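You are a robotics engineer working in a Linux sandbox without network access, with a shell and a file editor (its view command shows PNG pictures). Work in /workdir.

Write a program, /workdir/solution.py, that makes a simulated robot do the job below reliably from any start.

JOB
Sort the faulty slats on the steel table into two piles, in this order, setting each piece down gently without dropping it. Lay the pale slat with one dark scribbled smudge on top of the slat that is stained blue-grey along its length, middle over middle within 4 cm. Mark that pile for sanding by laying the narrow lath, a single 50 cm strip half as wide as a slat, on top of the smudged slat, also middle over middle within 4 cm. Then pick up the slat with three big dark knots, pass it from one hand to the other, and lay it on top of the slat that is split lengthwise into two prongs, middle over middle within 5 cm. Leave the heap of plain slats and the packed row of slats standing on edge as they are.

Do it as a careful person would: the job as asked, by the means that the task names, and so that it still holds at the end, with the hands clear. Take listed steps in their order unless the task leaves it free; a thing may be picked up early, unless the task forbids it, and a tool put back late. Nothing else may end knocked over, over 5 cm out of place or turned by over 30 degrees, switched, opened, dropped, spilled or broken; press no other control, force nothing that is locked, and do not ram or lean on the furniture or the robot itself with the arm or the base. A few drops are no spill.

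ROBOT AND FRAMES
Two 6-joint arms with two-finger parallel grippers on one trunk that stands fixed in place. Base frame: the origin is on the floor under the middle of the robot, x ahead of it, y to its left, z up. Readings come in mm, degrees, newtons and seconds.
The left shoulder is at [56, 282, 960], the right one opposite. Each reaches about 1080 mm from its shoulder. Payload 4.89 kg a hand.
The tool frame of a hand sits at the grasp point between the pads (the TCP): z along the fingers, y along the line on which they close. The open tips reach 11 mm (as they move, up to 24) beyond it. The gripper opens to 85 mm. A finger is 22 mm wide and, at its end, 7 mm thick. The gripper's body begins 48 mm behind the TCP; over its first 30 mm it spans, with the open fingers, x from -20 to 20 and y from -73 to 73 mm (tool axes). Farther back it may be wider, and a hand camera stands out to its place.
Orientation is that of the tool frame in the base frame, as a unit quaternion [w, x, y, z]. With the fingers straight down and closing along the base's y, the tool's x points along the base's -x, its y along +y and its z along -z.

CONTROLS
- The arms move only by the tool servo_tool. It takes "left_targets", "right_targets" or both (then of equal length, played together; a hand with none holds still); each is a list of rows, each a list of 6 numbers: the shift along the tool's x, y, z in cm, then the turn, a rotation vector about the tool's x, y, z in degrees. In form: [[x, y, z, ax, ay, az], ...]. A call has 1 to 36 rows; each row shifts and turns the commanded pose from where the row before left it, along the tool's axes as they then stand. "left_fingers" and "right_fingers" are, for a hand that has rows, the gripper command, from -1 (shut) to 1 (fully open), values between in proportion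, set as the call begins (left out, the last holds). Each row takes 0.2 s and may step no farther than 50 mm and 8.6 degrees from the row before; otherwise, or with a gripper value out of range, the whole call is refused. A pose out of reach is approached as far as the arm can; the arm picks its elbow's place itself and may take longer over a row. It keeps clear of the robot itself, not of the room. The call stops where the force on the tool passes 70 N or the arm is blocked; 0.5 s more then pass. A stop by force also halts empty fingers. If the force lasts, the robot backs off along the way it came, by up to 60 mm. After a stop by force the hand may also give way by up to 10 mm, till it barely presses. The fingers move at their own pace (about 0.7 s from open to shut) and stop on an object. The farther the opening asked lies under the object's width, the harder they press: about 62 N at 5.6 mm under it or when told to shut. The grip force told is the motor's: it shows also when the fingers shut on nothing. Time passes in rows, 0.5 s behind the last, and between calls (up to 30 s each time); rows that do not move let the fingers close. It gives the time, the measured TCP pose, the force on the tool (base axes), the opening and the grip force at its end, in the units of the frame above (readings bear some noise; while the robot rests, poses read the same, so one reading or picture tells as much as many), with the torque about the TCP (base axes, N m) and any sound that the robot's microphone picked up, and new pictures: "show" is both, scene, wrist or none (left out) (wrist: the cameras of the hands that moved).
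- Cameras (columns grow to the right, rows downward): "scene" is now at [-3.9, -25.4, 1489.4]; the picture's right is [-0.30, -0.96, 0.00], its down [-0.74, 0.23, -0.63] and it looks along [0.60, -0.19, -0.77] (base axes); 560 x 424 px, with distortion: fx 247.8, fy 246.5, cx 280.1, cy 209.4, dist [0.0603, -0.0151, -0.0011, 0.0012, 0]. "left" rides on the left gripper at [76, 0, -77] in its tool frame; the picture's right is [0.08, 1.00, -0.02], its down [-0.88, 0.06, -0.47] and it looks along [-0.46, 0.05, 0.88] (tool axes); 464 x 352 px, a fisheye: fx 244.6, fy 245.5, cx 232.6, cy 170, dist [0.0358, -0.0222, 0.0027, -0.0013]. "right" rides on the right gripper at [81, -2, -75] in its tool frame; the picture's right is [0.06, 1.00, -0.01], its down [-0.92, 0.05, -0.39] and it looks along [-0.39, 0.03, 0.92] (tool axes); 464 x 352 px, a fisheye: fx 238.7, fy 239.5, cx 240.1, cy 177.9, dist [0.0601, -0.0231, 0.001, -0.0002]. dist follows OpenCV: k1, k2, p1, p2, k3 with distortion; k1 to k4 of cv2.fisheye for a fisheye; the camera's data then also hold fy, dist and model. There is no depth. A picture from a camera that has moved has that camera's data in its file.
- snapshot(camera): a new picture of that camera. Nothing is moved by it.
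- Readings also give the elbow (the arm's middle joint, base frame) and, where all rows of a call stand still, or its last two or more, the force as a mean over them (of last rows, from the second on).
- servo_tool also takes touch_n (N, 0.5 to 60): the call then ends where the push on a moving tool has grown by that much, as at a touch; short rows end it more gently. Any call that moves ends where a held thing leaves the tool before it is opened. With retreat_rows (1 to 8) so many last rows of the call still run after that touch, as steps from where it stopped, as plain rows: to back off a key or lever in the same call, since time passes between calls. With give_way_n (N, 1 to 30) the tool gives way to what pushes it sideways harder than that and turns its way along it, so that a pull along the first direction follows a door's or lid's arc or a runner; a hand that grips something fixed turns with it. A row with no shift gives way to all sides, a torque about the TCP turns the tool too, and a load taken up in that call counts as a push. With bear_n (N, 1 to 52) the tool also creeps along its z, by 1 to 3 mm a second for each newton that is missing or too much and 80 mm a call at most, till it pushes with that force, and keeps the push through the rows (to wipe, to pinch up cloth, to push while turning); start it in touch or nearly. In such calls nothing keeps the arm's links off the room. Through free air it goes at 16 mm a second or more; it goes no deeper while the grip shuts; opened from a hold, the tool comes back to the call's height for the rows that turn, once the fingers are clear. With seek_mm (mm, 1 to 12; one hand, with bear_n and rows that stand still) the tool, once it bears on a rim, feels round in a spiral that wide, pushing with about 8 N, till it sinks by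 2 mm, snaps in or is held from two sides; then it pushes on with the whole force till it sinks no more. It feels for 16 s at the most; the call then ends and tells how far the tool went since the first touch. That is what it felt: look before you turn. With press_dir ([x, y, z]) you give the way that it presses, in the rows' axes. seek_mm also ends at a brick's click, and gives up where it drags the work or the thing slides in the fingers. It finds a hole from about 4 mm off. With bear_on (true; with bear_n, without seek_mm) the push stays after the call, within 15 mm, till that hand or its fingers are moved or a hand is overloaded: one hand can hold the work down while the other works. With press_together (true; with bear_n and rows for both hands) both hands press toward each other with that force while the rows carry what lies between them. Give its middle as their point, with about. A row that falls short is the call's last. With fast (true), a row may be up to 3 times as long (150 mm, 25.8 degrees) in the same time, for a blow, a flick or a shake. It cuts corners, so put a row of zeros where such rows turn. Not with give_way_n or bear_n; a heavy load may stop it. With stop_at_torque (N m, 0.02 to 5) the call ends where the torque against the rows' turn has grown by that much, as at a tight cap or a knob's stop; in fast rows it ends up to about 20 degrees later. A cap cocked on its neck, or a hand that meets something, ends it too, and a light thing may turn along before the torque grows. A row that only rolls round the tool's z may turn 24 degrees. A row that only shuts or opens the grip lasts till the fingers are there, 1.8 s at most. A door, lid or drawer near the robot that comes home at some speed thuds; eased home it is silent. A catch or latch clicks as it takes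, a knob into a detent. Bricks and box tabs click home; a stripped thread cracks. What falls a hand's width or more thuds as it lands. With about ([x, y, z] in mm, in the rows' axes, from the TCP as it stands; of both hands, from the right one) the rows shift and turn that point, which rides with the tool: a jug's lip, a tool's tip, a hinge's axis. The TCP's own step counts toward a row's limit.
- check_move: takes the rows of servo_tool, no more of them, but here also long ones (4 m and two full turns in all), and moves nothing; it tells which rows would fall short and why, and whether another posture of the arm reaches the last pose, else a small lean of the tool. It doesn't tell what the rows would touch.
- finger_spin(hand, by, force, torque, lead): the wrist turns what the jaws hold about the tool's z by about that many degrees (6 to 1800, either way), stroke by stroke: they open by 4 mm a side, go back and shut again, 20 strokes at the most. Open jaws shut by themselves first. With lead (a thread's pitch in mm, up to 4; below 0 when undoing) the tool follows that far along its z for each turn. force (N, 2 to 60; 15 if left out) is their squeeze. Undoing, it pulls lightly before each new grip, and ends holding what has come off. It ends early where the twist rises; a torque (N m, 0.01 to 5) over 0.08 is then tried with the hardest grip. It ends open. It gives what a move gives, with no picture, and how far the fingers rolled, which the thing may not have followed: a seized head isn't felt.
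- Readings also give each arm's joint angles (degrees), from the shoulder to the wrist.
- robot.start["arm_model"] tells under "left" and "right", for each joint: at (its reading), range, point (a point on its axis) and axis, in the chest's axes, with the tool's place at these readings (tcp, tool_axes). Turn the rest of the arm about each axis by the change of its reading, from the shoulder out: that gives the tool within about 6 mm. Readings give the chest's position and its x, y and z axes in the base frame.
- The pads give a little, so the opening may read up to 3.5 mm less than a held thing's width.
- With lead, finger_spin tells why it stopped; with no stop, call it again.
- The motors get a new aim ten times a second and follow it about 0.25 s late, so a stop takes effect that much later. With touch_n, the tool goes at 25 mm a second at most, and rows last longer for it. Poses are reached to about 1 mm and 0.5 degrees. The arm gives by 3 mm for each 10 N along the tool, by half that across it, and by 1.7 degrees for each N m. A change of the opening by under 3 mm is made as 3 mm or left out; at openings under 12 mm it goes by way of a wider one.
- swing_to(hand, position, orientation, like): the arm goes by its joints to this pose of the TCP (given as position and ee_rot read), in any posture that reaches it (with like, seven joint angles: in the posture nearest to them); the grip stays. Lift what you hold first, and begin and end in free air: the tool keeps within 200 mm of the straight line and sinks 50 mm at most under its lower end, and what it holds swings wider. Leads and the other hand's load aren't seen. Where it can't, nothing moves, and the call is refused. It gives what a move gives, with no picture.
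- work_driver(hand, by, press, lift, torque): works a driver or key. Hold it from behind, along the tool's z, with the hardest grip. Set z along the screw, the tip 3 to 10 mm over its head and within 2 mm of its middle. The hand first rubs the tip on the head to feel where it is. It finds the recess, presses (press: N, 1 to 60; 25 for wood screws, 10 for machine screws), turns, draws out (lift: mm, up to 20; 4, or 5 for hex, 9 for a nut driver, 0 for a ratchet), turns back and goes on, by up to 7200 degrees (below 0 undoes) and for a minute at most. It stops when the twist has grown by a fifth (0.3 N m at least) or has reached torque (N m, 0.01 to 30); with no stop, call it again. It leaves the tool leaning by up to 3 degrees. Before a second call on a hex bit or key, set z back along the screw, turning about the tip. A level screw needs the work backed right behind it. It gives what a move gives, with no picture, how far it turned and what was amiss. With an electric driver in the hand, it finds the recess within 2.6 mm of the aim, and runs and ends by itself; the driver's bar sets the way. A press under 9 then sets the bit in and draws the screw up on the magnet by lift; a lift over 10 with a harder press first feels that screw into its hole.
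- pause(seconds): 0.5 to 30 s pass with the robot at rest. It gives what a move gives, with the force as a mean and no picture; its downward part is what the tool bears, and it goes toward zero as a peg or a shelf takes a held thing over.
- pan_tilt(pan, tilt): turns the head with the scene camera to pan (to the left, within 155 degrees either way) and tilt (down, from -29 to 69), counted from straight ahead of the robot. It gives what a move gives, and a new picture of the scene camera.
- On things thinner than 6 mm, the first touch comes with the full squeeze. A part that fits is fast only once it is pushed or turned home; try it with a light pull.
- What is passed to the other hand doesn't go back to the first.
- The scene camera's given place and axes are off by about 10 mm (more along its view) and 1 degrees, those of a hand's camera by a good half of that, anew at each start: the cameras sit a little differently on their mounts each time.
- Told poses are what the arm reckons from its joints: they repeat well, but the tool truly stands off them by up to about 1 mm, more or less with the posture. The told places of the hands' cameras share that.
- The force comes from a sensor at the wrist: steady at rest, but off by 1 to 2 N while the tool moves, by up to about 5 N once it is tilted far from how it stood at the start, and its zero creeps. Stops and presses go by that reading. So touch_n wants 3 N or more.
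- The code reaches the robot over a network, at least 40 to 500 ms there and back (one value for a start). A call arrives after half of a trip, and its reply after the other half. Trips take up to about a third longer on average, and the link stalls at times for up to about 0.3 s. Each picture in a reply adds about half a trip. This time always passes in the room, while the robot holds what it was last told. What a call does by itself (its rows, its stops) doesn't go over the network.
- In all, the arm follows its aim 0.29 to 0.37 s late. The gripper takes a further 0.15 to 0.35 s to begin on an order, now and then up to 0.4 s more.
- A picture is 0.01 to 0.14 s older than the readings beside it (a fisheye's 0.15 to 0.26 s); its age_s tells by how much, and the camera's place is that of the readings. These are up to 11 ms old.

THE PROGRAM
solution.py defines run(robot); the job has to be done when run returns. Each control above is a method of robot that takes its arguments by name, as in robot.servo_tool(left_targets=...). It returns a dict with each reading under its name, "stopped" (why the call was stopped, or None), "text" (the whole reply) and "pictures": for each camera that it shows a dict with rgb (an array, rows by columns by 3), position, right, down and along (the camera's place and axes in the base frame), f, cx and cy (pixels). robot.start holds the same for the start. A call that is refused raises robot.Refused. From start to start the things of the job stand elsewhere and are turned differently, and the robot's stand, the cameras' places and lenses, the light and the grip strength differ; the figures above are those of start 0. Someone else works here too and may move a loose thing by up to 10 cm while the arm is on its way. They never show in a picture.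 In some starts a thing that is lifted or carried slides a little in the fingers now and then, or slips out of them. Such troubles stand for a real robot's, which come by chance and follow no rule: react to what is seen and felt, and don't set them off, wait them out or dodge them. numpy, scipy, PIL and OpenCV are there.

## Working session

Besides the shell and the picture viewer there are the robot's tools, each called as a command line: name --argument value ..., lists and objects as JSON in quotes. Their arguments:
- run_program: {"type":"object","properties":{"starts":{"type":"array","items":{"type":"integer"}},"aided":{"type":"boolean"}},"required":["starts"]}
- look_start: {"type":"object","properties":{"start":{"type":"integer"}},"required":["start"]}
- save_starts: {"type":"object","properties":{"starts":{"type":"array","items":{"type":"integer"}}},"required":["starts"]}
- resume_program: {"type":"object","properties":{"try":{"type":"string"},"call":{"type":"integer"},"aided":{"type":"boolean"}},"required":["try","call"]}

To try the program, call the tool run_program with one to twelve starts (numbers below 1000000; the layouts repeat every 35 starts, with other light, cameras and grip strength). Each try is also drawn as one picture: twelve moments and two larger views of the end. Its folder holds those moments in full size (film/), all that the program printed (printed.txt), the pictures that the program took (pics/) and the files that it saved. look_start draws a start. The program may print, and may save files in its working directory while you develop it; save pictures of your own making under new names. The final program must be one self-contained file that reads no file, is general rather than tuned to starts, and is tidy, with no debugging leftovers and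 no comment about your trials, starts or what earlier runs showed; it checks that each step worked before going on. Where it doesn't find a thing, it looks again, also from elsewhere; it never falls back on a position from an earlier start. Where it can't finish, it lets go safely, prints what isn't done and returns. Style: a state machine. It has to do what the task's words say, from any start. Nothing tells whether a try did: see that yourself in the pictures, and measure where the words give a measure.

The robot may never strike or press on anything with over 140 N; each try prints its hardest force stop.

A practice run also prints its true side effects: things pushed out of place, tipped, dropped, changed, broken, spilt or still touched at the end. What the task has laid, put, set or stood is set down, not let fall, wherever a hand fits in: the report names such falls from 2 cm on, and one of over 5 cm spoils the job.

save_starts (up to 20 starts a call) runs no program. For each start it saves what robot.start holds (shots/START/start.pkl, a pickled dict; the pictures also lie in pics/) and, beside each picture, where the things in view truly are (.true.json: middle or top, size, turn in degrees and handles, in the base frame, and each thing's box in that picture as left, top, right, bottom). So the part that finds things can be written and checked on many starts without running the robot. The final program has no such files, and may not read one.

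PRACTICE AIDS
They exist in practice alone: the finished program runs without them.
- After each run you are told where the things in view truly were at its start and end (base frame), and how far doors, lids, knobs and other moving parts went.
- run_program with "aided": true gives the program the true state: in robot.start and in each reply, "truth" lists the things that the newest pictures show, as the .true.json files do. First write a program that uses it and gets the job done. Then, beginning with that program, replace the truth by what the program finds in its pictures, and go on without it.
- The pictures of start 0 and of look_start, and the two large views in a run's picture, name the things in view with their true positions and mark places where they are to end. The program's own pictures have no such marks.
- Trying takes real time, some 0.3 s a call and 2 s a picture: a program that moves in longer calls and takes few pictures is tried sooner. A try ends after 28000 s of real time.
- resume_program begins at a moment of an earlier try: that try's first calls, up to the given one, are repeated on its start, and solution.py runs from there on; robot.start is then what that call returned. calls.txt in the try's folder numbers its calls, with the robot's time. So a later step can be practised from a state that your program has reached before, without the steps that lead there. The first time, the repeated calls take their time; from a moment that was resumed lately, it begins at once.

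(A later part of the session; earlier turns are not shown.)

```bash
cd /workdir && cut -c1-150 runs/003_start0/printed.txt | grep -E 'touch|shut|lift|set|open|\*|pitch|back' | head -40
cat > dev/mont.py <<'E'
import pickle, cv2, numpy as np, sys, re
log=pickle.load(open(sys.argv[1]+'/log.pkl','rb'))
ims=[]
for i,(t,r,tr) in enumerate(log):
    if not re.search(sys.argv[2],t): continue
    for c,p in r['pictures'].items():
        im=cv2.resize(p['rgb'][:,:,::-1],(464,352)); cv2.putText(im,f'{i} {t} {c}',(5,20),0,0.6,(0,255,255)); ims.append(im)
ims=ims[:16]
while len(ims)%4: ims.append(ims[0]*0)
cv2.imwrite('dev/a.png',np.vstack([np.hstack(ims[i*4:i*4+4]) for i in range(len(ims)//4)]))
E
python3 dev/mont.py runs/003_start0 'hover|lift:s|above|beside:s|check|down|over:b'
```

```text
pitch 5
10 21.3 touch:smudged l [876.  74. 785.] [876.2, 73.9, 792.6] F [-0.9, -0.1, 1.5] T [0.03, -0.07, 0.0] w 72.4 0.2 stopped in row 8 (left hand): the fo
   table by touch 775.901092541849 776.0
11 22.2 back l [876.  74. 801.] [876.2, 73.8, 800.8] F [0.0, 0.1, -0.3] T [-0.02, -0.01, -0.02] w 72.4 0.0  
12 24.3 shut l [876.  74. 801.] [876.2, 73.7, 801.2] F [-0.2, 0.3, -0.1] T [-0.02, -0.04, -0.03] w 55.9 60.8  
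13 25.7 lift:smudged l [876.  74. 831.] [876.0, 74.8, 830.7] F [-0.2, -0.2, -2.4] T [0.02, -0.02, -0.03] w 55.9 60.1  
      * smudged [877.0, 74.0, 789.0] -1.0 -> [877.0, 75.0, 819.0] -2.0 1 [808.0, 829.0]
      * smudged [877.0, 75.0, 818.0] -2.0 -> [876.0, 75.0, 831.0] -2.0 1 [820.0, 841.0]
      * smudged [876.0, 75.0, 831.0] -2.0 -> [870.0, 158.0, 831.0] 0.0 0 [821.0, 842.0]
19 34.6 set l [870. 158. 811.] [870.5, 157.7, 818.4] F [0.2, -0.1, -1.0] T [0.01, 0.06, -0.01] w 55.9 60.8 stopped in row 11 (left hand): the force on
      * smudged [870.0, 157.0, 831.0] 0.0 -> [871.0, 158.0, 806.0] 0.0 0 [796.0, 817.0]
20 36.5 open l [870. 158. 818.] [870.5, 157.7, 818.4] F [0.0, -0.3, 0.6] T [0.04, 0.0, -0.01] w 68.0 0.1  
pitch 10
28 51.6 touch:lath l [853. -18. 792.] [852.8, -17.7, 799.7] F [-0.6, 0.0, 1.7] T [0.0, -0.03, -0.01] w 44.3 0.4 stopped in row 8 (left hand): the forc
   table by touch 775.862319194261 776.0
29 52.6 back l [853. -18. 806.] [852.8, -18.7, 804.9] F [-0.3, 0.3, -0.2] T [-0.04, -0.05, -0.04] w 44.3 0.1  
30 54.9 shut l [853. -18. 806.] [852.7, -18.3, 805.5] F [-0.5, 0.5, -0.4] T [-0.04, -0.28, -0.02] w 28.1 62.2  
31 56.4 lift:lath l [853. -18. 836.] [853.5, -17.1, 835.5] F [-0.5, -0.4, -1.4] T [0.03, -0.08, -0.02] w 28.1 61.9  
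      * lath [855.0, -18.0, 788.0] -1.0 -> [856.0, -17.0, 818.0] -1.0 1 [809.0, 826.0]
      * lath [856.0, -17.0, 818.0] -1.0 -> [856.0, -17.0, 850.0] -1.0 1 [839.0, 860.0]
      * lath [856.0, -17.0, 850.0] -1.0 -> [871.0, 158.0, 849.0] 0.0 1 [839.0, 859.0]
37 67.0 set l [869. 158. 836.] [869.2, 157.3, 846.3] F [-0.8, 0.2, -0.3] T [-0.06, -0.26, -0.02] w 28.1 61.8 stopped in row 10 (left hand): the force 
      * lath [871.0, 158.0, 849.0] 0.0 -> [871.0, 157.0, 828.0] -1.0 1 [816.0, 840.0]
38 68.7 open l [869. 157. 846.] [869.2, 157.7, 846.8] F [-0.8, -0.1, 0.1] T [0.01, -0.11, -0.01] w 40.0 0.2  
46 84.2 touch:knotty r [ 829. -189.  787.] [828.8, -188.9, 794.5] F [0.5, 0.1, 0.9] T [0.03, 0.05, -0.05] w 72.4 0.3 stopped in row 9 (right hand): th
   table by touch 775.8903349965113 776.0
47 85.1 back r [ 829. -189.  803.] [828.7, -188.9, 802.1] F [0.1, 0.5, -0.7] T [-0.05, 0.01, -0.05] w 72.4 0.1  
48 87.4 shut r [ 829. -189.  803.] [829.7, -188.9, 802.8] F [0.4, -0.4, -0.5] T [0.07, -0.02, 0.0] w 56.4 60.5  
49 88.9 lift:knotty r [ 829. -189.  833.] [828.4, -190.0, 832.8] F [0.1, -0.1, -2.7] T [0.02, 0.12, -0.03] w 56.4 60.4  
      * knotty [880.0, -189.0, 787.0] 0.0 -> [878.0, -189.0, 816.0] 1.0 0 [806.0, 827.0]
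pitch 15
      * knotty [878.0, -189.0, 816.0] 1.0 -> [878.0, -189.0, 896.0] 1.0 0 [885.0, 906.0]
      * knotty [878.0, -189.0, 896.0] 1.0 -> [757.0, -108.0, 897.0] 91.0 0 [886.0, 908.0]
55 104.5 shut l [759. -59. 912.] [757.7, -59.1, 912.0] F [-1.5, 0.2, 0.1] T [0.1, -0.11, -0.03] w 55.9 60.8  
56 106.6 open r [ 758. -158.  913.] [758.1, -158.3, 913.1] F [0.3, 0.1, 0.6] T [-0.03, 0.04, 0.03] w 85.3 0.1  
      * knotty [759.0, -109.0, 896.0] 90.0 -> [869.0, -108.0, 897.0] 180.0 0 [886.0, 908.0]
      * knotty [869.0, -108.0, 897.0] 180.0 -> [869.0, -108.0, 829.0] 179.0 0 [819.0, 840.0]
63 118.6 set l [ 819. -108.  813.] [819.6, -108.4, 822.3] F [-0.2, 0.3, 0.6] T [-0.09, -0.45, 0.03] w 55.9 60.2 stopped in row 11 (left hand): the for
      * knotty [869.0, -108.0, 829.0] 179.0 -> [869.0, -109.0, 806.0] 180.0 0 [796.0, 816.0]
64 120.5 open l [ 820. -108.  822.] [819.6, -108.5, 822.3] F [-0.2, 0.4, 0.3] T [-0.07, -0.06, -0.05] w 68.3 0.1  
```

View /workdir/dev/a.png

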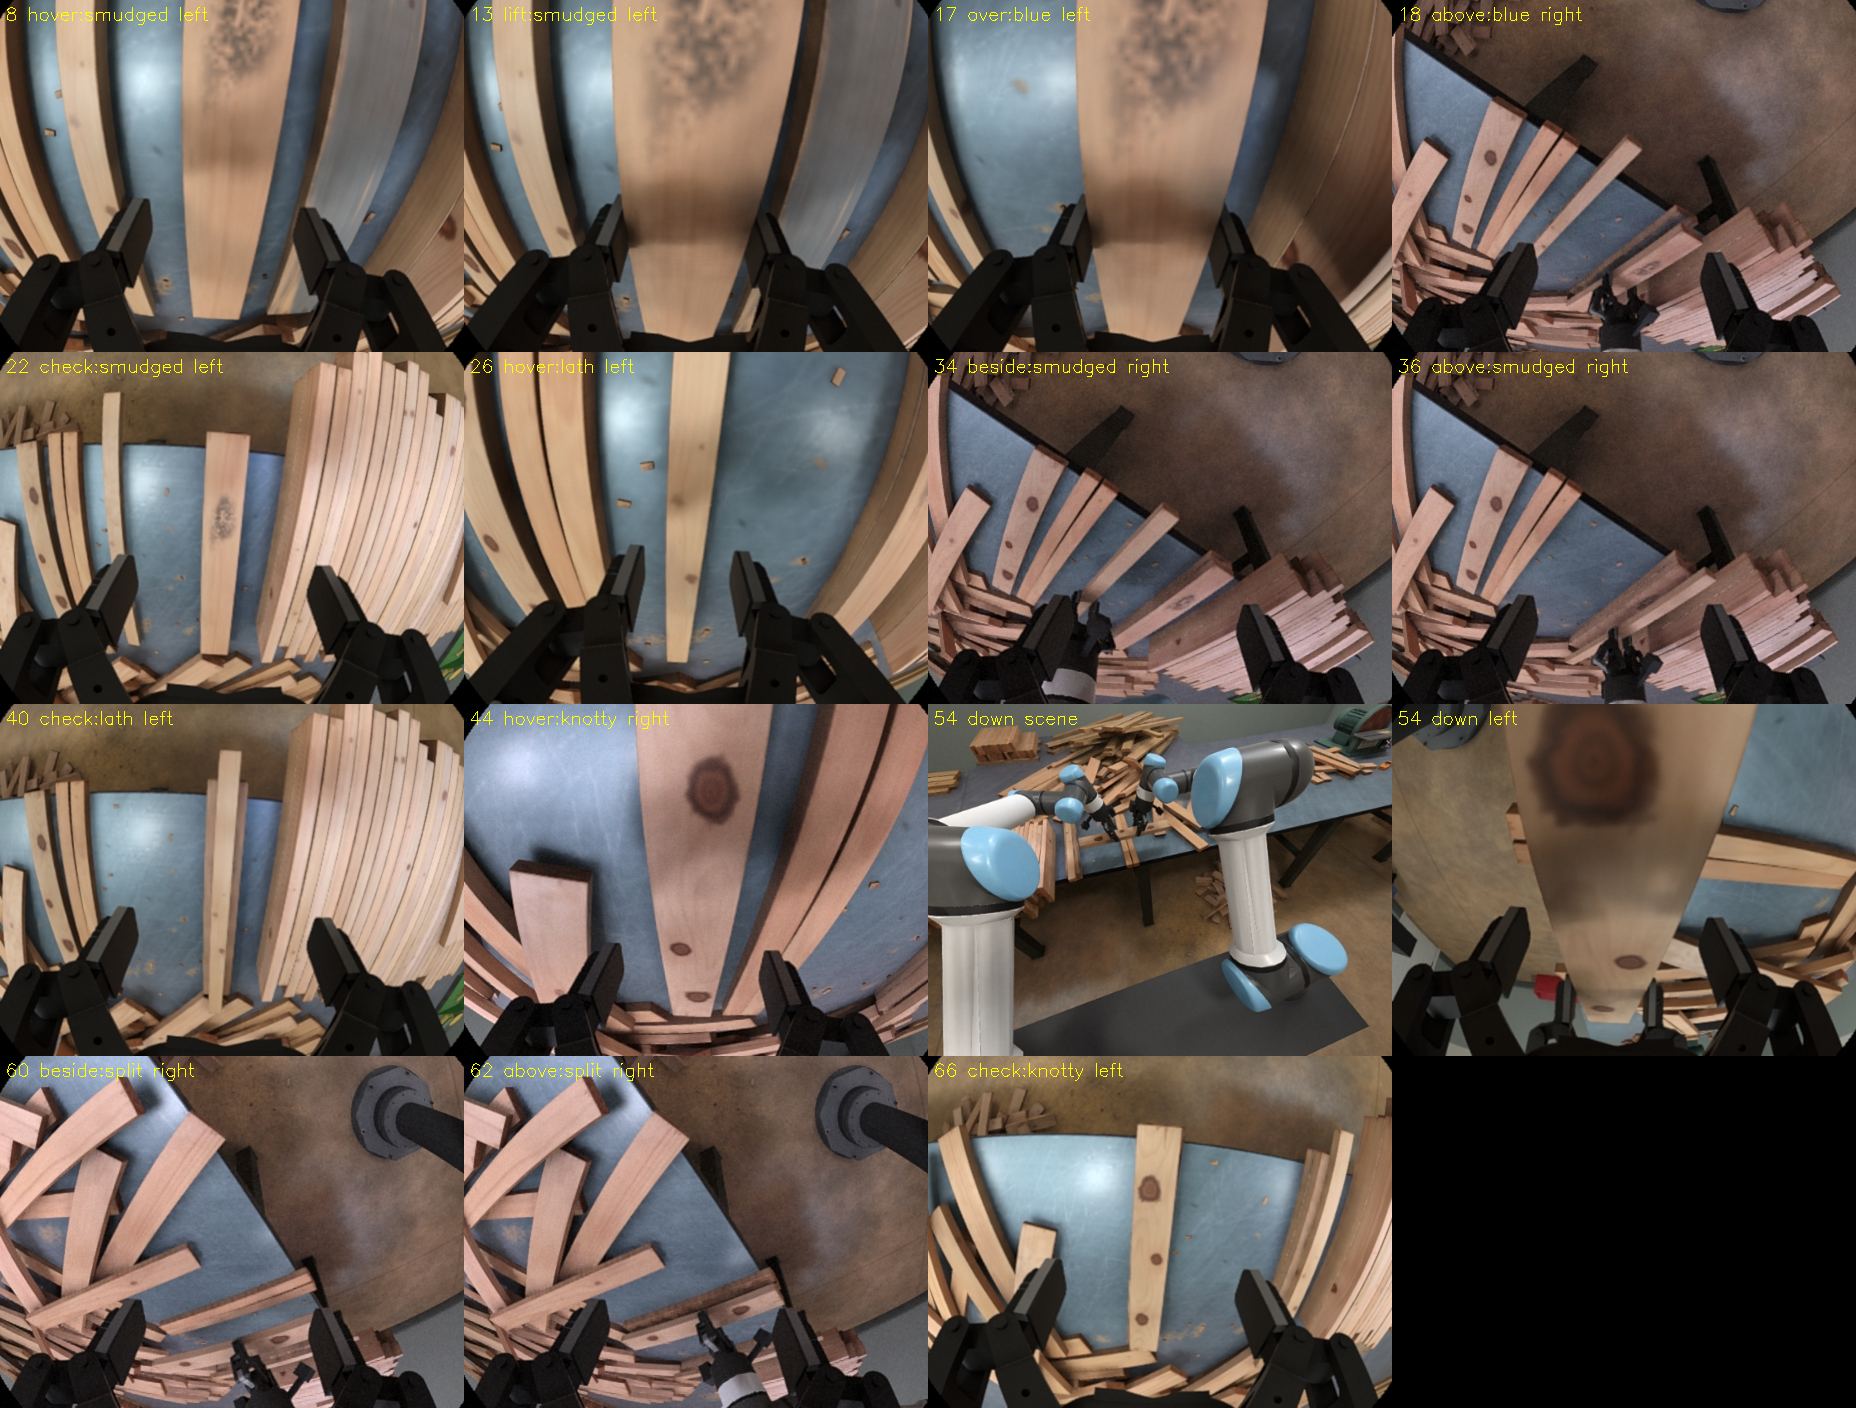

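run_program --starts '[1,2,3,4,5,6,7,8,9,10,11,12]' --aided true

```text
start 1: the program ran to its end; ended at 136 s after 66 calls; force stops 0; side effects: none; picture: runs/004_start1/film.png
truly, at the start (base frame, mm): grubby slat middle [872.0, -7.0, 776.0], turned 0.0 degrees; blue-stained slat middle [870.0, 82.0, 774.0], turned 3.0 degrees; narrow lath middle [848.0, -81.0, 775.0], turned -2.0 degrees; slat with big knots middle [868.0, -250.0, 774.0], turned 0.0 degrees; split slat middle [858.0, -163.0, 774.0], turned 0.0 degrees; stacked slat middle [770.0, 207.0, 842.0], turned -2.0 degrees; stacked slat middle [757.0, 247.0, 841.0], turned -2.0 degrees; stacked slat middle [775.0, 226.0, 841.0], turned -2.0 degrees; stacked slat middle [790.0, 183.0, 841.0], turned -4.0 degrees; stacked slat middle [770.0, 285.0, 841.0], turned -2.0 degrees; stacked slat middle [785.0, 265.0, 841.0], turned -2.0 degrees; stacked slat middle [775.0, 246.0, 789.0], turned -2.0 degrees; stacked slat middle [781.0, 304.0, 841.0], turned -2.0 degrees; stacked slat middle [793.0, 182.0, 789.0], turned -4.0 degrees; stacked slat middle [793.0, 225.0, 789.0], turned -2.0 degrees; stacked slat middle [783.0, 324.0, 842.0], turned -2.0 degrees
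truly, at the end (base frame, mm): grubby slat middle [870.0, 82.0, 793.0], turned 2.0 degrees; blue-stained slat middle [870.0, 82.0, 774.0], turned 3.0 degrees; narrow lath middle [871.0, 82.0, 816.0], turned 2.0 degrees; slat with big knots middle [858.0, -163.0, 793.0], turned -180.0 degrees; split slat middle [858.0, -163.0, 774.0], turned 0.0 degrees; wooden slat middle [889.0, -446.0, 783.0], turned 17.0 degrees; stacked slat middle [790.0, 183.0, 841.0], turned -4.0 degrees; stacked slat middle [770.0, 207.0, 842.0], turned -2.0 degrees; wooden slat middle [906.0, -643.0, 805.0], turned -9.0 degrees; stacked slat middle [793.0, 182.0, 789.0], turned -4.0 degrees; wooden slat middle [1034.0, -406.0, 832.0], turned -15.0 degrees; stacked slat middle [775.0, 226.0, 841.0], turned -2.0 degrees; stacked slat middle [757.0, 247.0, 841.0], turned -2.0 degrees; wide slat middle [1012.0, -477.0, 811.0], turned 25.0 degrees
884.0] 0.0 0 [873.0, 895.0]
51 100.8 turn r [ 748. -212.  901.] [747.5, -211.8, 899.8] F [0.2, -0.6, -3.3] T [0.02, 0.02, 0.0] w 55.3 72.3  
      * knotty [868.0, -249.0, 884.0] 0.0 -> [747.0, -162.0, 883.0] 90.0 1 [871.0, 895.0]
52 104.8 come l [748. -54. 991.] [748.0, -54.3, 990.2] F [0.4, 1.3, -0.2] T [-0.19, 0.04, -0.06] w 85.0 0.1  
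53 106.3 come2 l [ 748. -114.  946.] [747.6, -114.0, 945.9] F [1.2, 0.7, -0.5] T [-0.14, 0.16, -0.08] w 85.0 0.1  
54 110.2 down l [ 748. -114.  901.] [747.0, -113.7, 901.8] F [0.9, 0.3, -0.8] T [-0.1, 0.12, -0.07] w 85.0 0.0  
55 112.9 shut l [ 747. -114.  902.] [747.4, -113.3, 902.0] F [1.8, 0.2, -0.1] T [-0.2, 0.16, -0.03] w 55.3 73.4  
56 115.1 open r [ 748. -212.  901.] [747.8, -211.8, 900.6] F [-0.2, -0.3, -1.2] T [0.1, -0.03, -0.01] w 85.0 0.0  
57 117.0 away r [ 748. -242.  981.] [747.5, -242.3, 980.5] F [0.4, -0.4, -0.9] T [0.11, 0.04, 0.0] w 85.0 0.0  
58 119.4 watch:split r [ 640. -474. 1054.] [640.3, -475.7, 1052.8] F [0.6, -0.7, -0.4] T [0.1, 0.06, 0.03] w 85.0 0.0  
59 123.2 turn l [ 809. -163.  901.] [807.8, -163.0, 901.2] F [0.2, 0.2, -0.4] T [-0.01, 0.13, -0.03] w 55.3 73.2  
      * knotty [747.0, -162.0, 882.0] 90.0 -> [857.0, -163.0, 882.0] -180.0 0 [872.0, 892.0]
61 126.0 over:split l [ 809. -163.  833.] [810.0, -163.1, 832.8] F [0.7, -0.2, -0.6] T [0.05, 0.18, 0.01] w 55.3 74.1  
      * knotty [857.0, -163.0, 882.0] -180.0 -> [859.0, -163.0, 814.0] -180.0 0 [804.0, 824.0]
63 129.3 set l [ 809. -163.  801.] [808.9, -163.0, 812.6] F [0.9, -0.4, -0.1] T [0.07, 0.08, 0.11] w 55.3 74.3 stopped in row 10 (left hand): the force on the tool changed by as much as was asked; the commanded pose now lies on the row's line, as far along as the tool got ["stopped in row 10 (left hand): the force on the tool changed by as much as was asked; the commanded pose now lies on the row's line, as far along as the tool got"]
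      * knotty [859.0, -163.0, 814.0] -180.0 -> [858.0, -163.0, 793.0] -180.0 0 [784.0, 803.0]
64 132.2 open l [ 809. -163.  813.] [808.9, -162.9, 811.6] F [-0.1, -0.5, -0.2] T [0.06, -0.02, 0.02] w 67.2 0.1  
65 134.1 clear:knotty l [ 809. -163.  903.] [808.3, -162.9, 902.6] F [1.0, -0.3, -0.9] T [0.07, 0.07, -0.02] w 67.2 0.0  
66 135.9 check:knotty l [ 708. -163. 1043.] [746.3, -163.2, 987.1] F [-1.0, -0.5, -0.3] T [0.07, -0.14, -0.01] w 85.0 0.0  ['left hand out of reach, approached as far as the arm can: row 4 (row 4: joint 3 at its end (1 is at the shoulder); short by 33.0 mm and 5.0 degrees)']

start 2: the program ran to its end; ended at 150 s after 66 calls; force stops 0; side effects: none; picture: runs/004_start2/film.png
truly, at the start (base frame, mm): grubby slat middle [825.0, 72.0, 787.0], turned -1.0 degrees; blue-stained slat middle [809.0, 155.0, 785.0], turned 1.0 degrees; narrow lath middle [798.0, -23.0, 786.0], turned 0.0 degrees; slat with big knots middle [810.0, -200.0, 785.0], turned 2.0 degrees; split slat middle [804.0, -108.0, 786.0], turned 3.0 degrees; stacked slat middle [707.0, 265.0, 854.0], turned 0.0 degrees; stacked slat middle [692.0, 304.0, 853.0], turned 0.0 degrees; stacked slat middle [711.0, 284.0, 853.0], turned 0.0 degrees; stacked slat middle [731.0, 246.0, 853.0], turned 0.0 degrees; stacked slat middle [703.0, 344.0, 853.0], turned 0.0 degrees; stacked slat middle [719.0, 324.0, 853.0], turned 0.0 degrees; stacked slat middle [713.0, 364.0, 854.0], turned 0.0 degrees; stacked slat middle [715.0, 384.0, 854.0], turned 0.0 degrees; stacked slat middle [710.0, 304.0, 801.0], turned 0.0 degrees; stacked slat middle [734.0, 246.0, 801.0], turned 0.0 degrees; stacked slat middle [712.0, 403.0, 854.0], turned 0.0 degrees
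truly, at the end (base frame, mm): grubby slat middle [810.0, 155.0, 805.0], turned 1.0 degrees; blue-stained slat middle [809.0, 155.0, 785.0], turned 1.0 degrees; narrow lath middle [811.0, 155.0, 828.0], turned 1.0 degrees; slat with big knots middle [802.0, -109.0, 806.0], turned -177.0 degrees; split slat middle [804.0, -108.0, 786.0], turned 3.0 degrees; wooden slat middle [855.0, -393.0, 795.0], turned 19.0 degrees; wooden slat middle [880.0, -592.0, 817.0], turned -7.0 degrees; stacked slat middle [731.0, 246.0, 853.0], turned 0.0 degrees; stacked slat middle [707.0, 265.0, 854.0], turned 0.0 degrees
  912.] [760.7, -201.9, 911.7] F [-0.3, 0.7, -1.5] T [-0.1, 0.2, -0.04] w 56.0 35.7  
      * knotty [811.0, -201.0, 815.0] 2.0 -> [811.0, -201.0, 895.0] 2.0 1 [885.0, 906.0]
51 112.1 turn r [ 694. -157.  912.] [694.4, -156.6, 911.6] F [-0.5, -0.9, -0.4] T [-0.09, -0.07, -0.02] w 56.0 35.8  
      * knotty [811.0, -201.0, 895.0] 2.0 -> [694.0, -107.0, 895.0] 90.0 0 [884.0, 906.0]
52 116.9 come l [6.940e+02 1.000e+00 1.002e+03] [693.2, 0.6, 1002.1] F [-0.1, 0.5, -0.6] T [-0.08, 0.01, 0.01] w 85.2 0.1  
53 118.5 come2 l [694. -59. 957.] [694.4, -57.8, 956.8] F [0.0, 0.2, 0.7] T [0.03, 0.02, -0.01] w 85.2 0.0  
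54 121.6 down l [694. -59. 912.] [694.6, -60.1, 912.3] F [-0.3, 0.2, -0.3] T [-0.02, -0.03, 0.02] w 85.2 0.1  
55 124.6 shut l [695. -60. 912.] [694.4, -60.2, 911.8] F [0.1, -0.7, 0.5] T [-0.27, 0.19, -0.09] w 56.0 35.4  
56 127.0 open r [ 695. -157.  911.] [694.8, -157.0, 911.5] F [-0.9, -0.5, 1.3] T [0.05, -0.12, -0.03] w 85.2 0.1  
57 129.0 away r [ 695. -187.  992.] [694.9, -186.6, 991.5] F [-0.4, -0.1, 1.2] T [0.0, -0.04, -0.04] w 85.2 0.2  
58 131.6 watch:split r [ 603. -430. 1066.] [602.6, -430.8, 1067.6] F [-0.6, -0.1, 1.9] T [-0.03, -0.04, -0.01] w 85.2 0.0  
59 136.4 turn l [ 755. -111.  912.] [755.6, -110.0, 912.7] F [0.2, -0.2, -0.6] T [0.01, 0.14, 0.01] w 56.0 35.6  
      * knotty [694.0, -107.0, 894.0] 90.0 -> [802.0, -108.0, 895.0] -177.0 0 [884.0, 907.0]
61 138.8 over:split l [ 755. -111.  847.] [754.8, -110.9, 846.6] F [0.3, -0.7, 0.8] T [0.09, 0.2, 0.07] w 56.0 35.7  
      * knotty [802.0, -108.0, 896.0] -177.0 -> [802.0, -109.0, 829.0] -177.0 0 [818.0, 841.0]
63 142.7 set l [ 755. -111.  815.] [755.0, -111.3, 823.6] F [0.0, -0.6, 0.0] T [0.14, -0.22, 0.07] w 56.0 35.7 stopped in row 11 (left hand): the force on the tool changed by as much as was asked; the commanded pose now lies on the row's line, as far along as the tool got ["stopped in row 11 (left hand): the force on the tool changed by as much as was asked; the commanded pose now lies on the row's line, as far along as the tool got"]
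      * knotty [802.0, -108.0, 829.0] -177.0 -> [802.0, -109.0, 807.0] -177.0 0 [797.0, 817.0]
64 145.8 open l [ 755. -111.  824.] [754.6, -110.8, 823.0] F [0.6, -0.7, 0.3] T [0.1, 0.08, 0.05] w 68.4 0.0  
65 147.8 clear:knotty l [ 755. -111.  914.] [755.5, -111.8, 913.1] F [0.4, -1.1, -0.6] T [0.15, 0.01, 0.05] w 68.4 0.1  
66 150.0 check:knotty l [ 652. -117. 1056.] [652.5, -116.4, 1056.7] F [-1.4, -0.1, 0.1] T [0.0, -0.19, -0.01] w 85.2 0.0

start 3: the program ran to its end; ended at 127 s after 66 calls; force stops 0; side effects: none; picture: runs/004_start3/film.png
truly, at the start (base frame, mm): grubby slat middle [848.0, 43.0, 788.0], turned -4.0 degrees; blue-stained slat middle [856.0, 125.0, 785.0], turned -3.0 degrees; narrow lath middle [829.0, -53.0, 786.0], turned -3.0 degrees; slat with big knots middle [845.0, -221.0, 785.0], turned -3.0 degrees; split slat middle [839.0, -135.0, 785.0], turned 0.0 degrees; stacked slat middle [744.0, 280.0, 853.0], turned -3.0 degrees; stacked slat middle [758.0, 319.0, 854.0], turned -3.0 degrees; stacked slat middle [762.0, 259.0, 854.0], turned -3.0 degrees; stacked slat middle [757.0, 240.0, 854.0], turned -3.0 degrees; stacked slat middle [772.0, 299.0, 853.0], turned -3.0 degrees; stacked slat middle [769.0, 338.0, 854.0], turned -3.0 degrees; stacked slat middle [772.0, 358.0, 854.0], turned -3.0 degrees; stacked slat middle [770.0, 377.0, 854.0], turned -3.0 degrees; stacked slat middle [780.0, 219.0, 853.0], turned -3.0 degrees; stacked slat middle [762.0, 279.0, 801.0], turned -3.0 degrees; stacked slat middle [809.0, 394.0, 853.0], turned -3.0 degrees
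truly, at the end (base frame, mm): grubby slat middle [856.0, 124.0, 805.0], turned -3.0 degrees; blue-stained slat middle [856.0, 125.0, 785.0], turned -3.0 degrees; narrow lath middle [856.0, 124.0, 827.0], turned -3.0 degrees; slat with big knots middle [837.0, -135.0, 805.0], turned -180.0 degrees; split slat middle [839.0, -135.0, 785.0], turned 0.0 degrees; wooden slat middle [862.0, -426.0, 795.0], turned 16.0 degrees; wooden slat middle [874.0, -626.0, 817.0], turned -10.0 degrees; stacked slat middle [780.0, 219.0, 853.0], turned -3.0 degrees; stacked slat middle [757.0, 240.0, 854.0], turned -3.0 degrees; wide slat middle [986.0, -460.0, 823.0], turned 24.0 degrees; stacked slat middle [782.0, 219.0, 801.0], turned -3.0 degrees; stacked slat middle [762.0, 259.0, 854.0], turned -3.0 degrees
.] [796.3, -219.0, 911.6] F [0.4, -0.6, -1.0] T [0.07, 0.17, 0.04] w 56.0 40.8  
      * knotty [846.0, -221.0, 815.0] -3.0 -> [846.0, -221.0, 895.0] -3.0 0 [884.0, 906.0]
51 96.0 turn r [ 729. -184.  912.] [728.2, -183.9, 910.9] F [-0.2, -0.8, -2.2] T [0.04, -0.04, 0.0] w 56.0 40.5  
      * knotty [846.0, -221.0, 895.0] -3.0 -> [728.0, -134.0, 895.0] 90.0 0 [884.0, 906.0]
52 99.8 come l [ 729.  -26. 1002.] [729.4, -25.8, 1002.2] F [-0.2, 1.1, -0.6] T [-0.16, -0.03, -0.02] w 85.3 0.0  
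53 101.0 come2 l [729. -86. 957.] [728.6, -85.7, 956.8] F [-0.6, 1.2, -0.1] T [-0.18, -0.08, 0.02] w 85.3 0.1  
54 103.8 down l [729. -86. 912.] [729.3, -85.8, 911.2] F [-0.7, 1.3, -0.1] T [-0.17, -0.09, 0.03] w 85.3 0.2  
55 106.3 shut l [729. -86. 911.] [729.5, -85.8, 911.7] F [-1.0, 1.8, 1.2] T [-0.22, -0.06, -0.04] w 56.0 40.8  
56 108.7 open r [ 729. -183.  912.] [728.6, -183.3, 911.7] F [-0.5, -0.7, -1.1] T [0.15, -0.07, -0.06] w 85.3 0.0  
57 110.4 away r [ 729. -213.  992.] [728.9, -213.8, 991.5] F [-0.2, -0.8, -1.5] T [0.17, -0.04, -0.03] w 85.3 0.1  
58 112.6 watch:split r [ 621. -446. 1065.] [621.6, -447.2, 1064.6] F [-0.4, -0.1, -0.6] T [0.01, -0.07, -0.02] w 85.3 0.0  
59 116.2 turn l [ 790. -135.  912.] [789.5, -134.2, 912.3] F [-0.4, 0.0, -1.8] T [0.0, -0.01, -0.01] w 56.0 40.4  
      * knotty [729.0, -134.0, 894.0] 90.0 -> [836.0, -134.0, 896.0] 180.0 0 [886.0, 907.0]
61 118.0 over:split l [ 790. -135.  844.] [790.4, -135.3, 843.2] F [-0.1, 0.0, -0.8] T [-0.02, 0.04, -0.01] w 56.0 40.5  
      * knotty [836.0, -134.0, 897.0] 180.0 -> [837.0, -135.0, 827.0] 180.0 0 [816.0, 838.0]
63 121.0 set l [ 790. -135.  812.] [790.9, -135.2, 820.9] F [0.8, -0.5, 0.1] T [0.03, -0.24, -0.01] w 56.0 40.4 stopped in row 11 (left hand): the force on the tool changed by as much as was asked; the commanded pose now lies on the row's line, as far along as the tool got ["stopped in row 11 (left hand): the force on the tool changed by as much as was asked; the commanded pose now lies on the row's line, as far along as the tool got"]
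      * knotty [837.0, -135.0, 827.0] 180.0 -> [837.0, -135.0, 805.0] -180.0 0 [795.0, 815.0]
64 123.0 open l [ 791. -135.  821.] [790.0, -134.9, 820.9] F [0.5, -0.1, -0.8] T [-0.01, 0.02, 0.0] w 68.5 0.1  
65 124.8 clear:knotty l [ 791. -135.  911.] [790.2, -135.9, 911.2] F [0.3, 0.2, -1.3] T [-0.04, -0.01, -0.04] w 68.5 0.0  
66 126.6 check:knotty l [ 687. -135. 1055.] [686.7, -135.9, 1054.8] F [-0.4, -0.6, -0.2] T [0.08, -0.05, -0.01] w 85.3 0.1

start 4: the program ran to its end; ended at 141 s after 66 calls; force stops 0; side effects: none; picture: runs/004_start4/film.png
truly, at the start (base frame, mm): grubby slat middle [820.0, 77.0, 796.0], turned -2.0 degrees; blue-stained slat middle [824.0, 170.0, 794.0], turned -3.0 degrees; narrow lath middle [799.0, -16.0, 795.0], turned -2.0 degrees; slat with big knots middle [825.0, -192.0, 794.0], turned 0.0 degrees; split slat middle [812.0, -96.0, 795.0], turned 0.0 degrees; stacked slat middle [705.0, 321.0, 863.0], turned -2.0 degrees; stacked slat middle [718.0, 281.0, 864.0], turned -2.0 degrees; stacked slat middle [723.0, 300.0, 863.0], turned -2.0 degrees; stacked slat middle [718.0, 361.0, 863.0], turned -2.0 degrees; stacked slat middle [733.0, 341.0, 863.0], turned -2.0 degrees; stacked slat middle [742.0, 260.0, 863.0], turned -2.0 degrees; stacked slat middle [729.0, 381.0, 863.0], turned -2.0 degrees; stacked slat middle [731.0, 401.0, 864.0], turned -2.0 degrees; stacked slat middle [729.0, 421.0, 864.0], turned -2.0 degrees; stacked slat middle [722.0, 321.0, 810.0], turned -2.0 degrees; stacked slat middle [742.0, 299.0, 810.0], turned -2.0 degrees
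truly, at the end (base frame, mm): grubby slat middle [823.0, 170.0, 814.0], turned -3.0 degrees; blue-stained slat middle [824.0, 170.0, 794.0], turned -3.0 degrees; narrow lath middle [824.0, 170.0, 836.0], turned -3.0 degrees; slat with big knots middle [814.0, -96.0, 816.0], turned -179.0 degrees; split slat middle [812.0, -96.0, 795.0], turned 0.0 degrees; wooden slat middle [842.0, -392.0, 803.0], turned 17.0 degrees; wooden slat middle [861.0, -594.0, 826.0], turned -9.0 degrees; stacked slat middle [742.0, 260.0, 863.0], turned -2.0 degrees; stacked slat middle [718.0, 281.0, 864.0], turned -2.0 degrees; wide slat middle [970.0, -423.0, 832.0], turned 25.0 degrees; stacked slat middle [745.0, 260.0, 810.0], turned -2.0 degrees
0 0 [811.0, 834.0]
pitch 0
50 102.6 raise r [ 776. -192.  920.] [775.4, -191.4, 920.3] F [-0.2, 0.1, -2.4] T [0.01, 0.02, -0.01] w 57.2 48.0  
      * knotty [825.0, -192.0, 823.0] 1.0 -> [825.0, -192.0, 903.0] 1.0 0 [892.0, 915.0]
51 106.3 turn r [ 702. -145.  920.] [702.4, -145.1, 919.8] F [0.4, 0.0, -1.8] T [-0.09, 0.05, 0.05] w 57.2 47.6  
      * knotty [825.0, -192.0, 903.0] 1.0 -> [703.0, -97.0, 903.0] 90.0 1 [891.0, 914.0]
52 110.2 come l [ 702.   13. 1010.] [701.1, 12.6, 1010.2] F [1.0, -0.3, -0.5] T [-0.02, 0.12, -0.06] w 85.2 0.0  
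53 111.8 come2 l [702. -47. 965.] [702.5, -46.1, 965.5] F [0.2, 0.4, -0.7] T [-0.12, 0.02, 0.0] w 85.2 0.1  
54 115.0 down l [702. -47. 920.] [701.6, -47.1, 920.4] F [0.5, -0.6, -0.3] T [0.03, 0.05, -0.02] w 85.2 0.0  
55 117.9 shut l [702. -47. 920.] [701.5, -46.8, 920.5] F [3.0, -0.2, 0.4] T [-0.05, 0.11, 0.0] w 56.8 49.2  
56 120.3 open r [ 702. -145.  920.] [702.2, -145.0, 920.3] F [0.6, 0.2, -0.5] T [0.0, 0.08, 0.05] w 85.2 0.1  
57 122.3 away r [ 702. -175. 1000.] [702.0, -175.3, 1000.6] F [0.6, 0.0, -0.7] T [0.03, 0.09, 0.05] w 85.2 0.1  
58 124.8 watch:split r [ 594. -407. 1075.] [595.2, -408.4, 1073.9] F [-0.2, -0.3, -0.7] T [0.05, -0.02, 0.02] w 85.2 0.1  
59 128.6 turn l [763. -96. 920.] [762.4, -95.6, 920.3] F [-0.1, -0.7, 0.0] T [0.07, 0.09, 0.03] w 56.8 47.9  
      * knotty [702.0, -97.0, 902.0] 90.0 -> [813.0, -95.0, 902.0] -180.0 0 [892.0, 913.0]
61 130.8 over:split l [763. -96. 855.] [763.5, -95.8, 855.6] F [0.2, -1.1, 0.7] T [0.11, 0.18, 0.06] w 56.8 48.0  
      * knotty [813.0, -95.0, 902.0] -180.0 -> [814.0, -95.0, 838.0] -179.0 0 [827.0, 849.0]
63 134.4 set l [763. -96. 823.] [763.1, -96.4, 833.8] F [-0.1, -0.8, 1.3] T [0.1, 0.03, 0.06] w 56.8 47.9 stopped in row 11 (left hand): the force on the tool changed by as much as was asked; the commanded pose now lies on the row's line, as far along as the tool got ["stopped in row 11 (left hand): the force on the tool changed by as much as was asked; the commanded pose now lies on the row's line, as far along as the tool got"]
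      * knotty [814.0, -95.0, 838.0] -179.0 -> [814.0, -96.0, 816.0] -179.0 1 [804.0, 829.0]
64 136.6 open l [763. -96. 834.] [763.1, -96.4, 833.9] F [0.4, -0.3, 0.6] T [0.0, 0.1, 0.04] w 69.2 0.0  
65 138.6 clear:knotty l [763. -96. 924.] [762.7, -96.1, 923.0] F [0.2, -0.1, -0.3] T [0.0, 0.05, 0.0] w 69.2 0.0  
66 140.8 check:knotty l [ 664.  -99. 1066.] [663.8, -98.2, 1066.5] F [0.7, 0.7, 0.5] T [-0.1, 0.12, 0.01] w 85.2 0.1

start 5: the program ran to its end; ended at 126 s after 66 calls; force stops 0; side effects: none; picture: runs/004_start5/film.png
truly, at the start (base frame, mm): grubby slat middle [872.0, 34.0, 792.0], turned -3.0 degrees; blue-stained slat middle [880.0, 117.0, 790.0], turned -1.0 degrees; narrow lath middle [851.0, -63.0, 791.0], turned -2.0 degrees; slat with big knots middle [860.0, -237.0, 790.0], turned -3.0 degrees; split slat middle [862.0, -152.0, 790.0], turned -4.0 degrees; stacked slat middle [772.0, 229.0, 859.0], turned -2.0 degrees; stacked slat middle [759.0, 269.0, 858.0], turned -2.0 degrees; stacked slat middle [777.0, 249.0, 858.0], turned -2.0 degrees; stacked slat middle [796.0, 209.0, 858.0], turned -2.0 degrees; stacked slat middle [772.0, 309.0, 858.0], turned -2.0 degrees; stacked slat middle [787.0, 288.0, 858.0], turned -2.0 degrees; stacked slat middle [798.0, 209.0, 806.0], turned -2.0 degrees; stacked slat middle [776.0, 269.0, 806.0], turned -2.0 degrees; wooden slat middle [892.0, -434.0, 799.0], turned 17.0 degrees; stacked slat middle [783.0, 328.0, 858.0], turned -2.0 degrees; stacked slat middle [796.0, 248.0, 806.0], turned -2.0 degrees
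truly, at the end (base frame, mm): grubby slat middle [880.0, 115.0, 810.0], turned -1.0 degrees; blue-stained slat middle [880.0, 117.0, 790.0], turned -1.0 degrees; narrow lath middle [881.0, 115.0, 832.0], turned -1.0 degrees; slat with big knots middle [861.0, -153.0, 810.0], turned 175.0 degrees; split slat middle [863.0, -152.0, 790.0], turned -4.0 degrees; wooden slat middle [892.0, -434.0, 799.0], turned 17.0 degrees; stacked slat middle [796.0, 209.0, 858.0], turned -2.0 degrees; stacked slat middle [772.0, 229.0, 859.0], turned -2.0 degrees; stacked slat middle [798.0, 209.0, 806.0], turned -2.0 degrees; wooden slat middle [1040.0, -393.0, 848.0], turned -15.0 degrees; wooden slat middle [909.0, -634.0, 822.0], turned -9.0 degrees; stacked slat middle [777.0, 249.0, 858.0], turned -2.0 degrees; stacked slat middle [759.0, 269.0, 858.0], turned -2.0 degrees; stacked slat middle [796.0, 248.0, 806.0], turned -2.0 degrees
] -3.0 1 [888.0, 911.0]
51 93.5 turn r [ 752. -201.  917.] [752.5, -199.8, 916.3] F [0.4, 0.1, -2.4] T [-0.09, 0.07, 0.0] w 55.9 82.4  
      * knotty [860.0, -237.0, 899.0] -3.0 -> [753.0, -151.0, 899.0] 89.0 1 [887.0, 911.0]
52 97.2 come l [ 752.  -43. 1007.] [751.8, -42.8, 1006.4] F [1.0, -1.1, -0.8] T [0.08, 0.14, -0.07] w 84.8 0.0  
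53 98.5 come2 l [ 752. -103.  962.] [752.4, -102.9, 962.3] F [1.1, -0.5, 0.2] T [0.07, 0.14, -0.06] w 84.8 0.0  
54 101.3 down l [ 752. -103.  917.] [752.0, -102.9, 916.1] F [1.1, -0.6, -0.5] T [0.04, 0.14, -0.05] w 84.8 0.0  
55 103.8 shut l [ 752. -103.  916.] [752.2, -102.4, 916.4] F [4.5, -0.5, -0.4] T [0.07, 0.17, 0.03] w 55.9 83.1  
56 106.2 open r [ 752. -200.  916.] [752.1, -199.7, 916.5] F [-0.1, 0.5, -0.4] T [-0.07, -0.02, -0.03] w 85.3 0.0  
57 108.0 away r [ 752. -230.  996.] [751.6, -230.1, 997.0] F [0.0, 0.3, -0.5] T [-0.04, 0.01, -0.03] w 85.3 0.1  
58 110.3 watch:split r [ 623. -447. 1070.] [623.2, -447.4, 1069.1] F [0.2, 0.1, -0.1] T [-0.02, 0.04, -0.03] w 85.3 0.0  
59 114.7 turn l [ 813. -149.  917.] [814.0, -148.2, 917.9] F [-0.7, 0.5, -1.0] T [-0.07, -0.06, -0.01] w 55.9 83.6  
      * knotty [751.0, -152.0, 898.0] 90.0 -> [862.0, -153.0, 901.0] 175.0 0 [890.0, 911.0]
61 116.4 over:split l [ 813. -149.  849.] [813.2, -149.0, 848.5] F [-0.1, -0.4, -0.9] T [0.06, 0.05, 0.03] w 55.9 83.2  
      * knotty [862.0, -153.0, 900.0] 175.0 -> [861.0, -154.0, 831.0] 175.0 0 [820.0, 842.0]
63 119.4 set l [ 813. -149.  817.] [812.9, -148.7, 826.9] F [0.2, 0.0, -1.1] T [-0.05, -0.55, -0.03] w 55.9 83.2 stopped in row 11 (left hand): the force on the tool changed by as much as was asked; the commanded pose now lies on the row's line, as far along as the tool got ["stopped in row 11 (left hand): the force on the tool changed by as much as was asked; the commanded pose now lies on the row's line, as far along as the tool got"]
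      * knotty [861.0, -154.0, 831.0] 175.0 -> [861.0, -153.0, 810.0] 175.0 0 [799.0, 820.0]
64 122.4 open l [ 813. -149.  827.] [812.7, -148.7, 825.9] F [0.2, 0.1, -1.3] T [-0.01, -0.06, 0.02] w 68.1 0.1  
65 124.2 clear:knotty l [ 813. -149.  917.] [812.8, -149.0, 917.1] F [-0.1, -0.2, -1.6] T [0.02, -0.1, 0.02] w 68.1 0.1  
66 125.8 check:knotty l [ 712. -140. 1060.] [744.9, -142.4, 1012.3] F [0.2, 0.2, 0.2] T [-0.02, 0.03, -0.01] w 85.3 0.0  ['left hand out of reach, approached as far as the arm can: row 4 (row 4: joint 3 at its end (1 is at the shoulder); short by 23.0 mm and 4.0 degrees)']

start 6: the program ran to its end; ended at 119 s after 66 calls; force stops 0; side effects: none; picture: runs/004_start6/film.png
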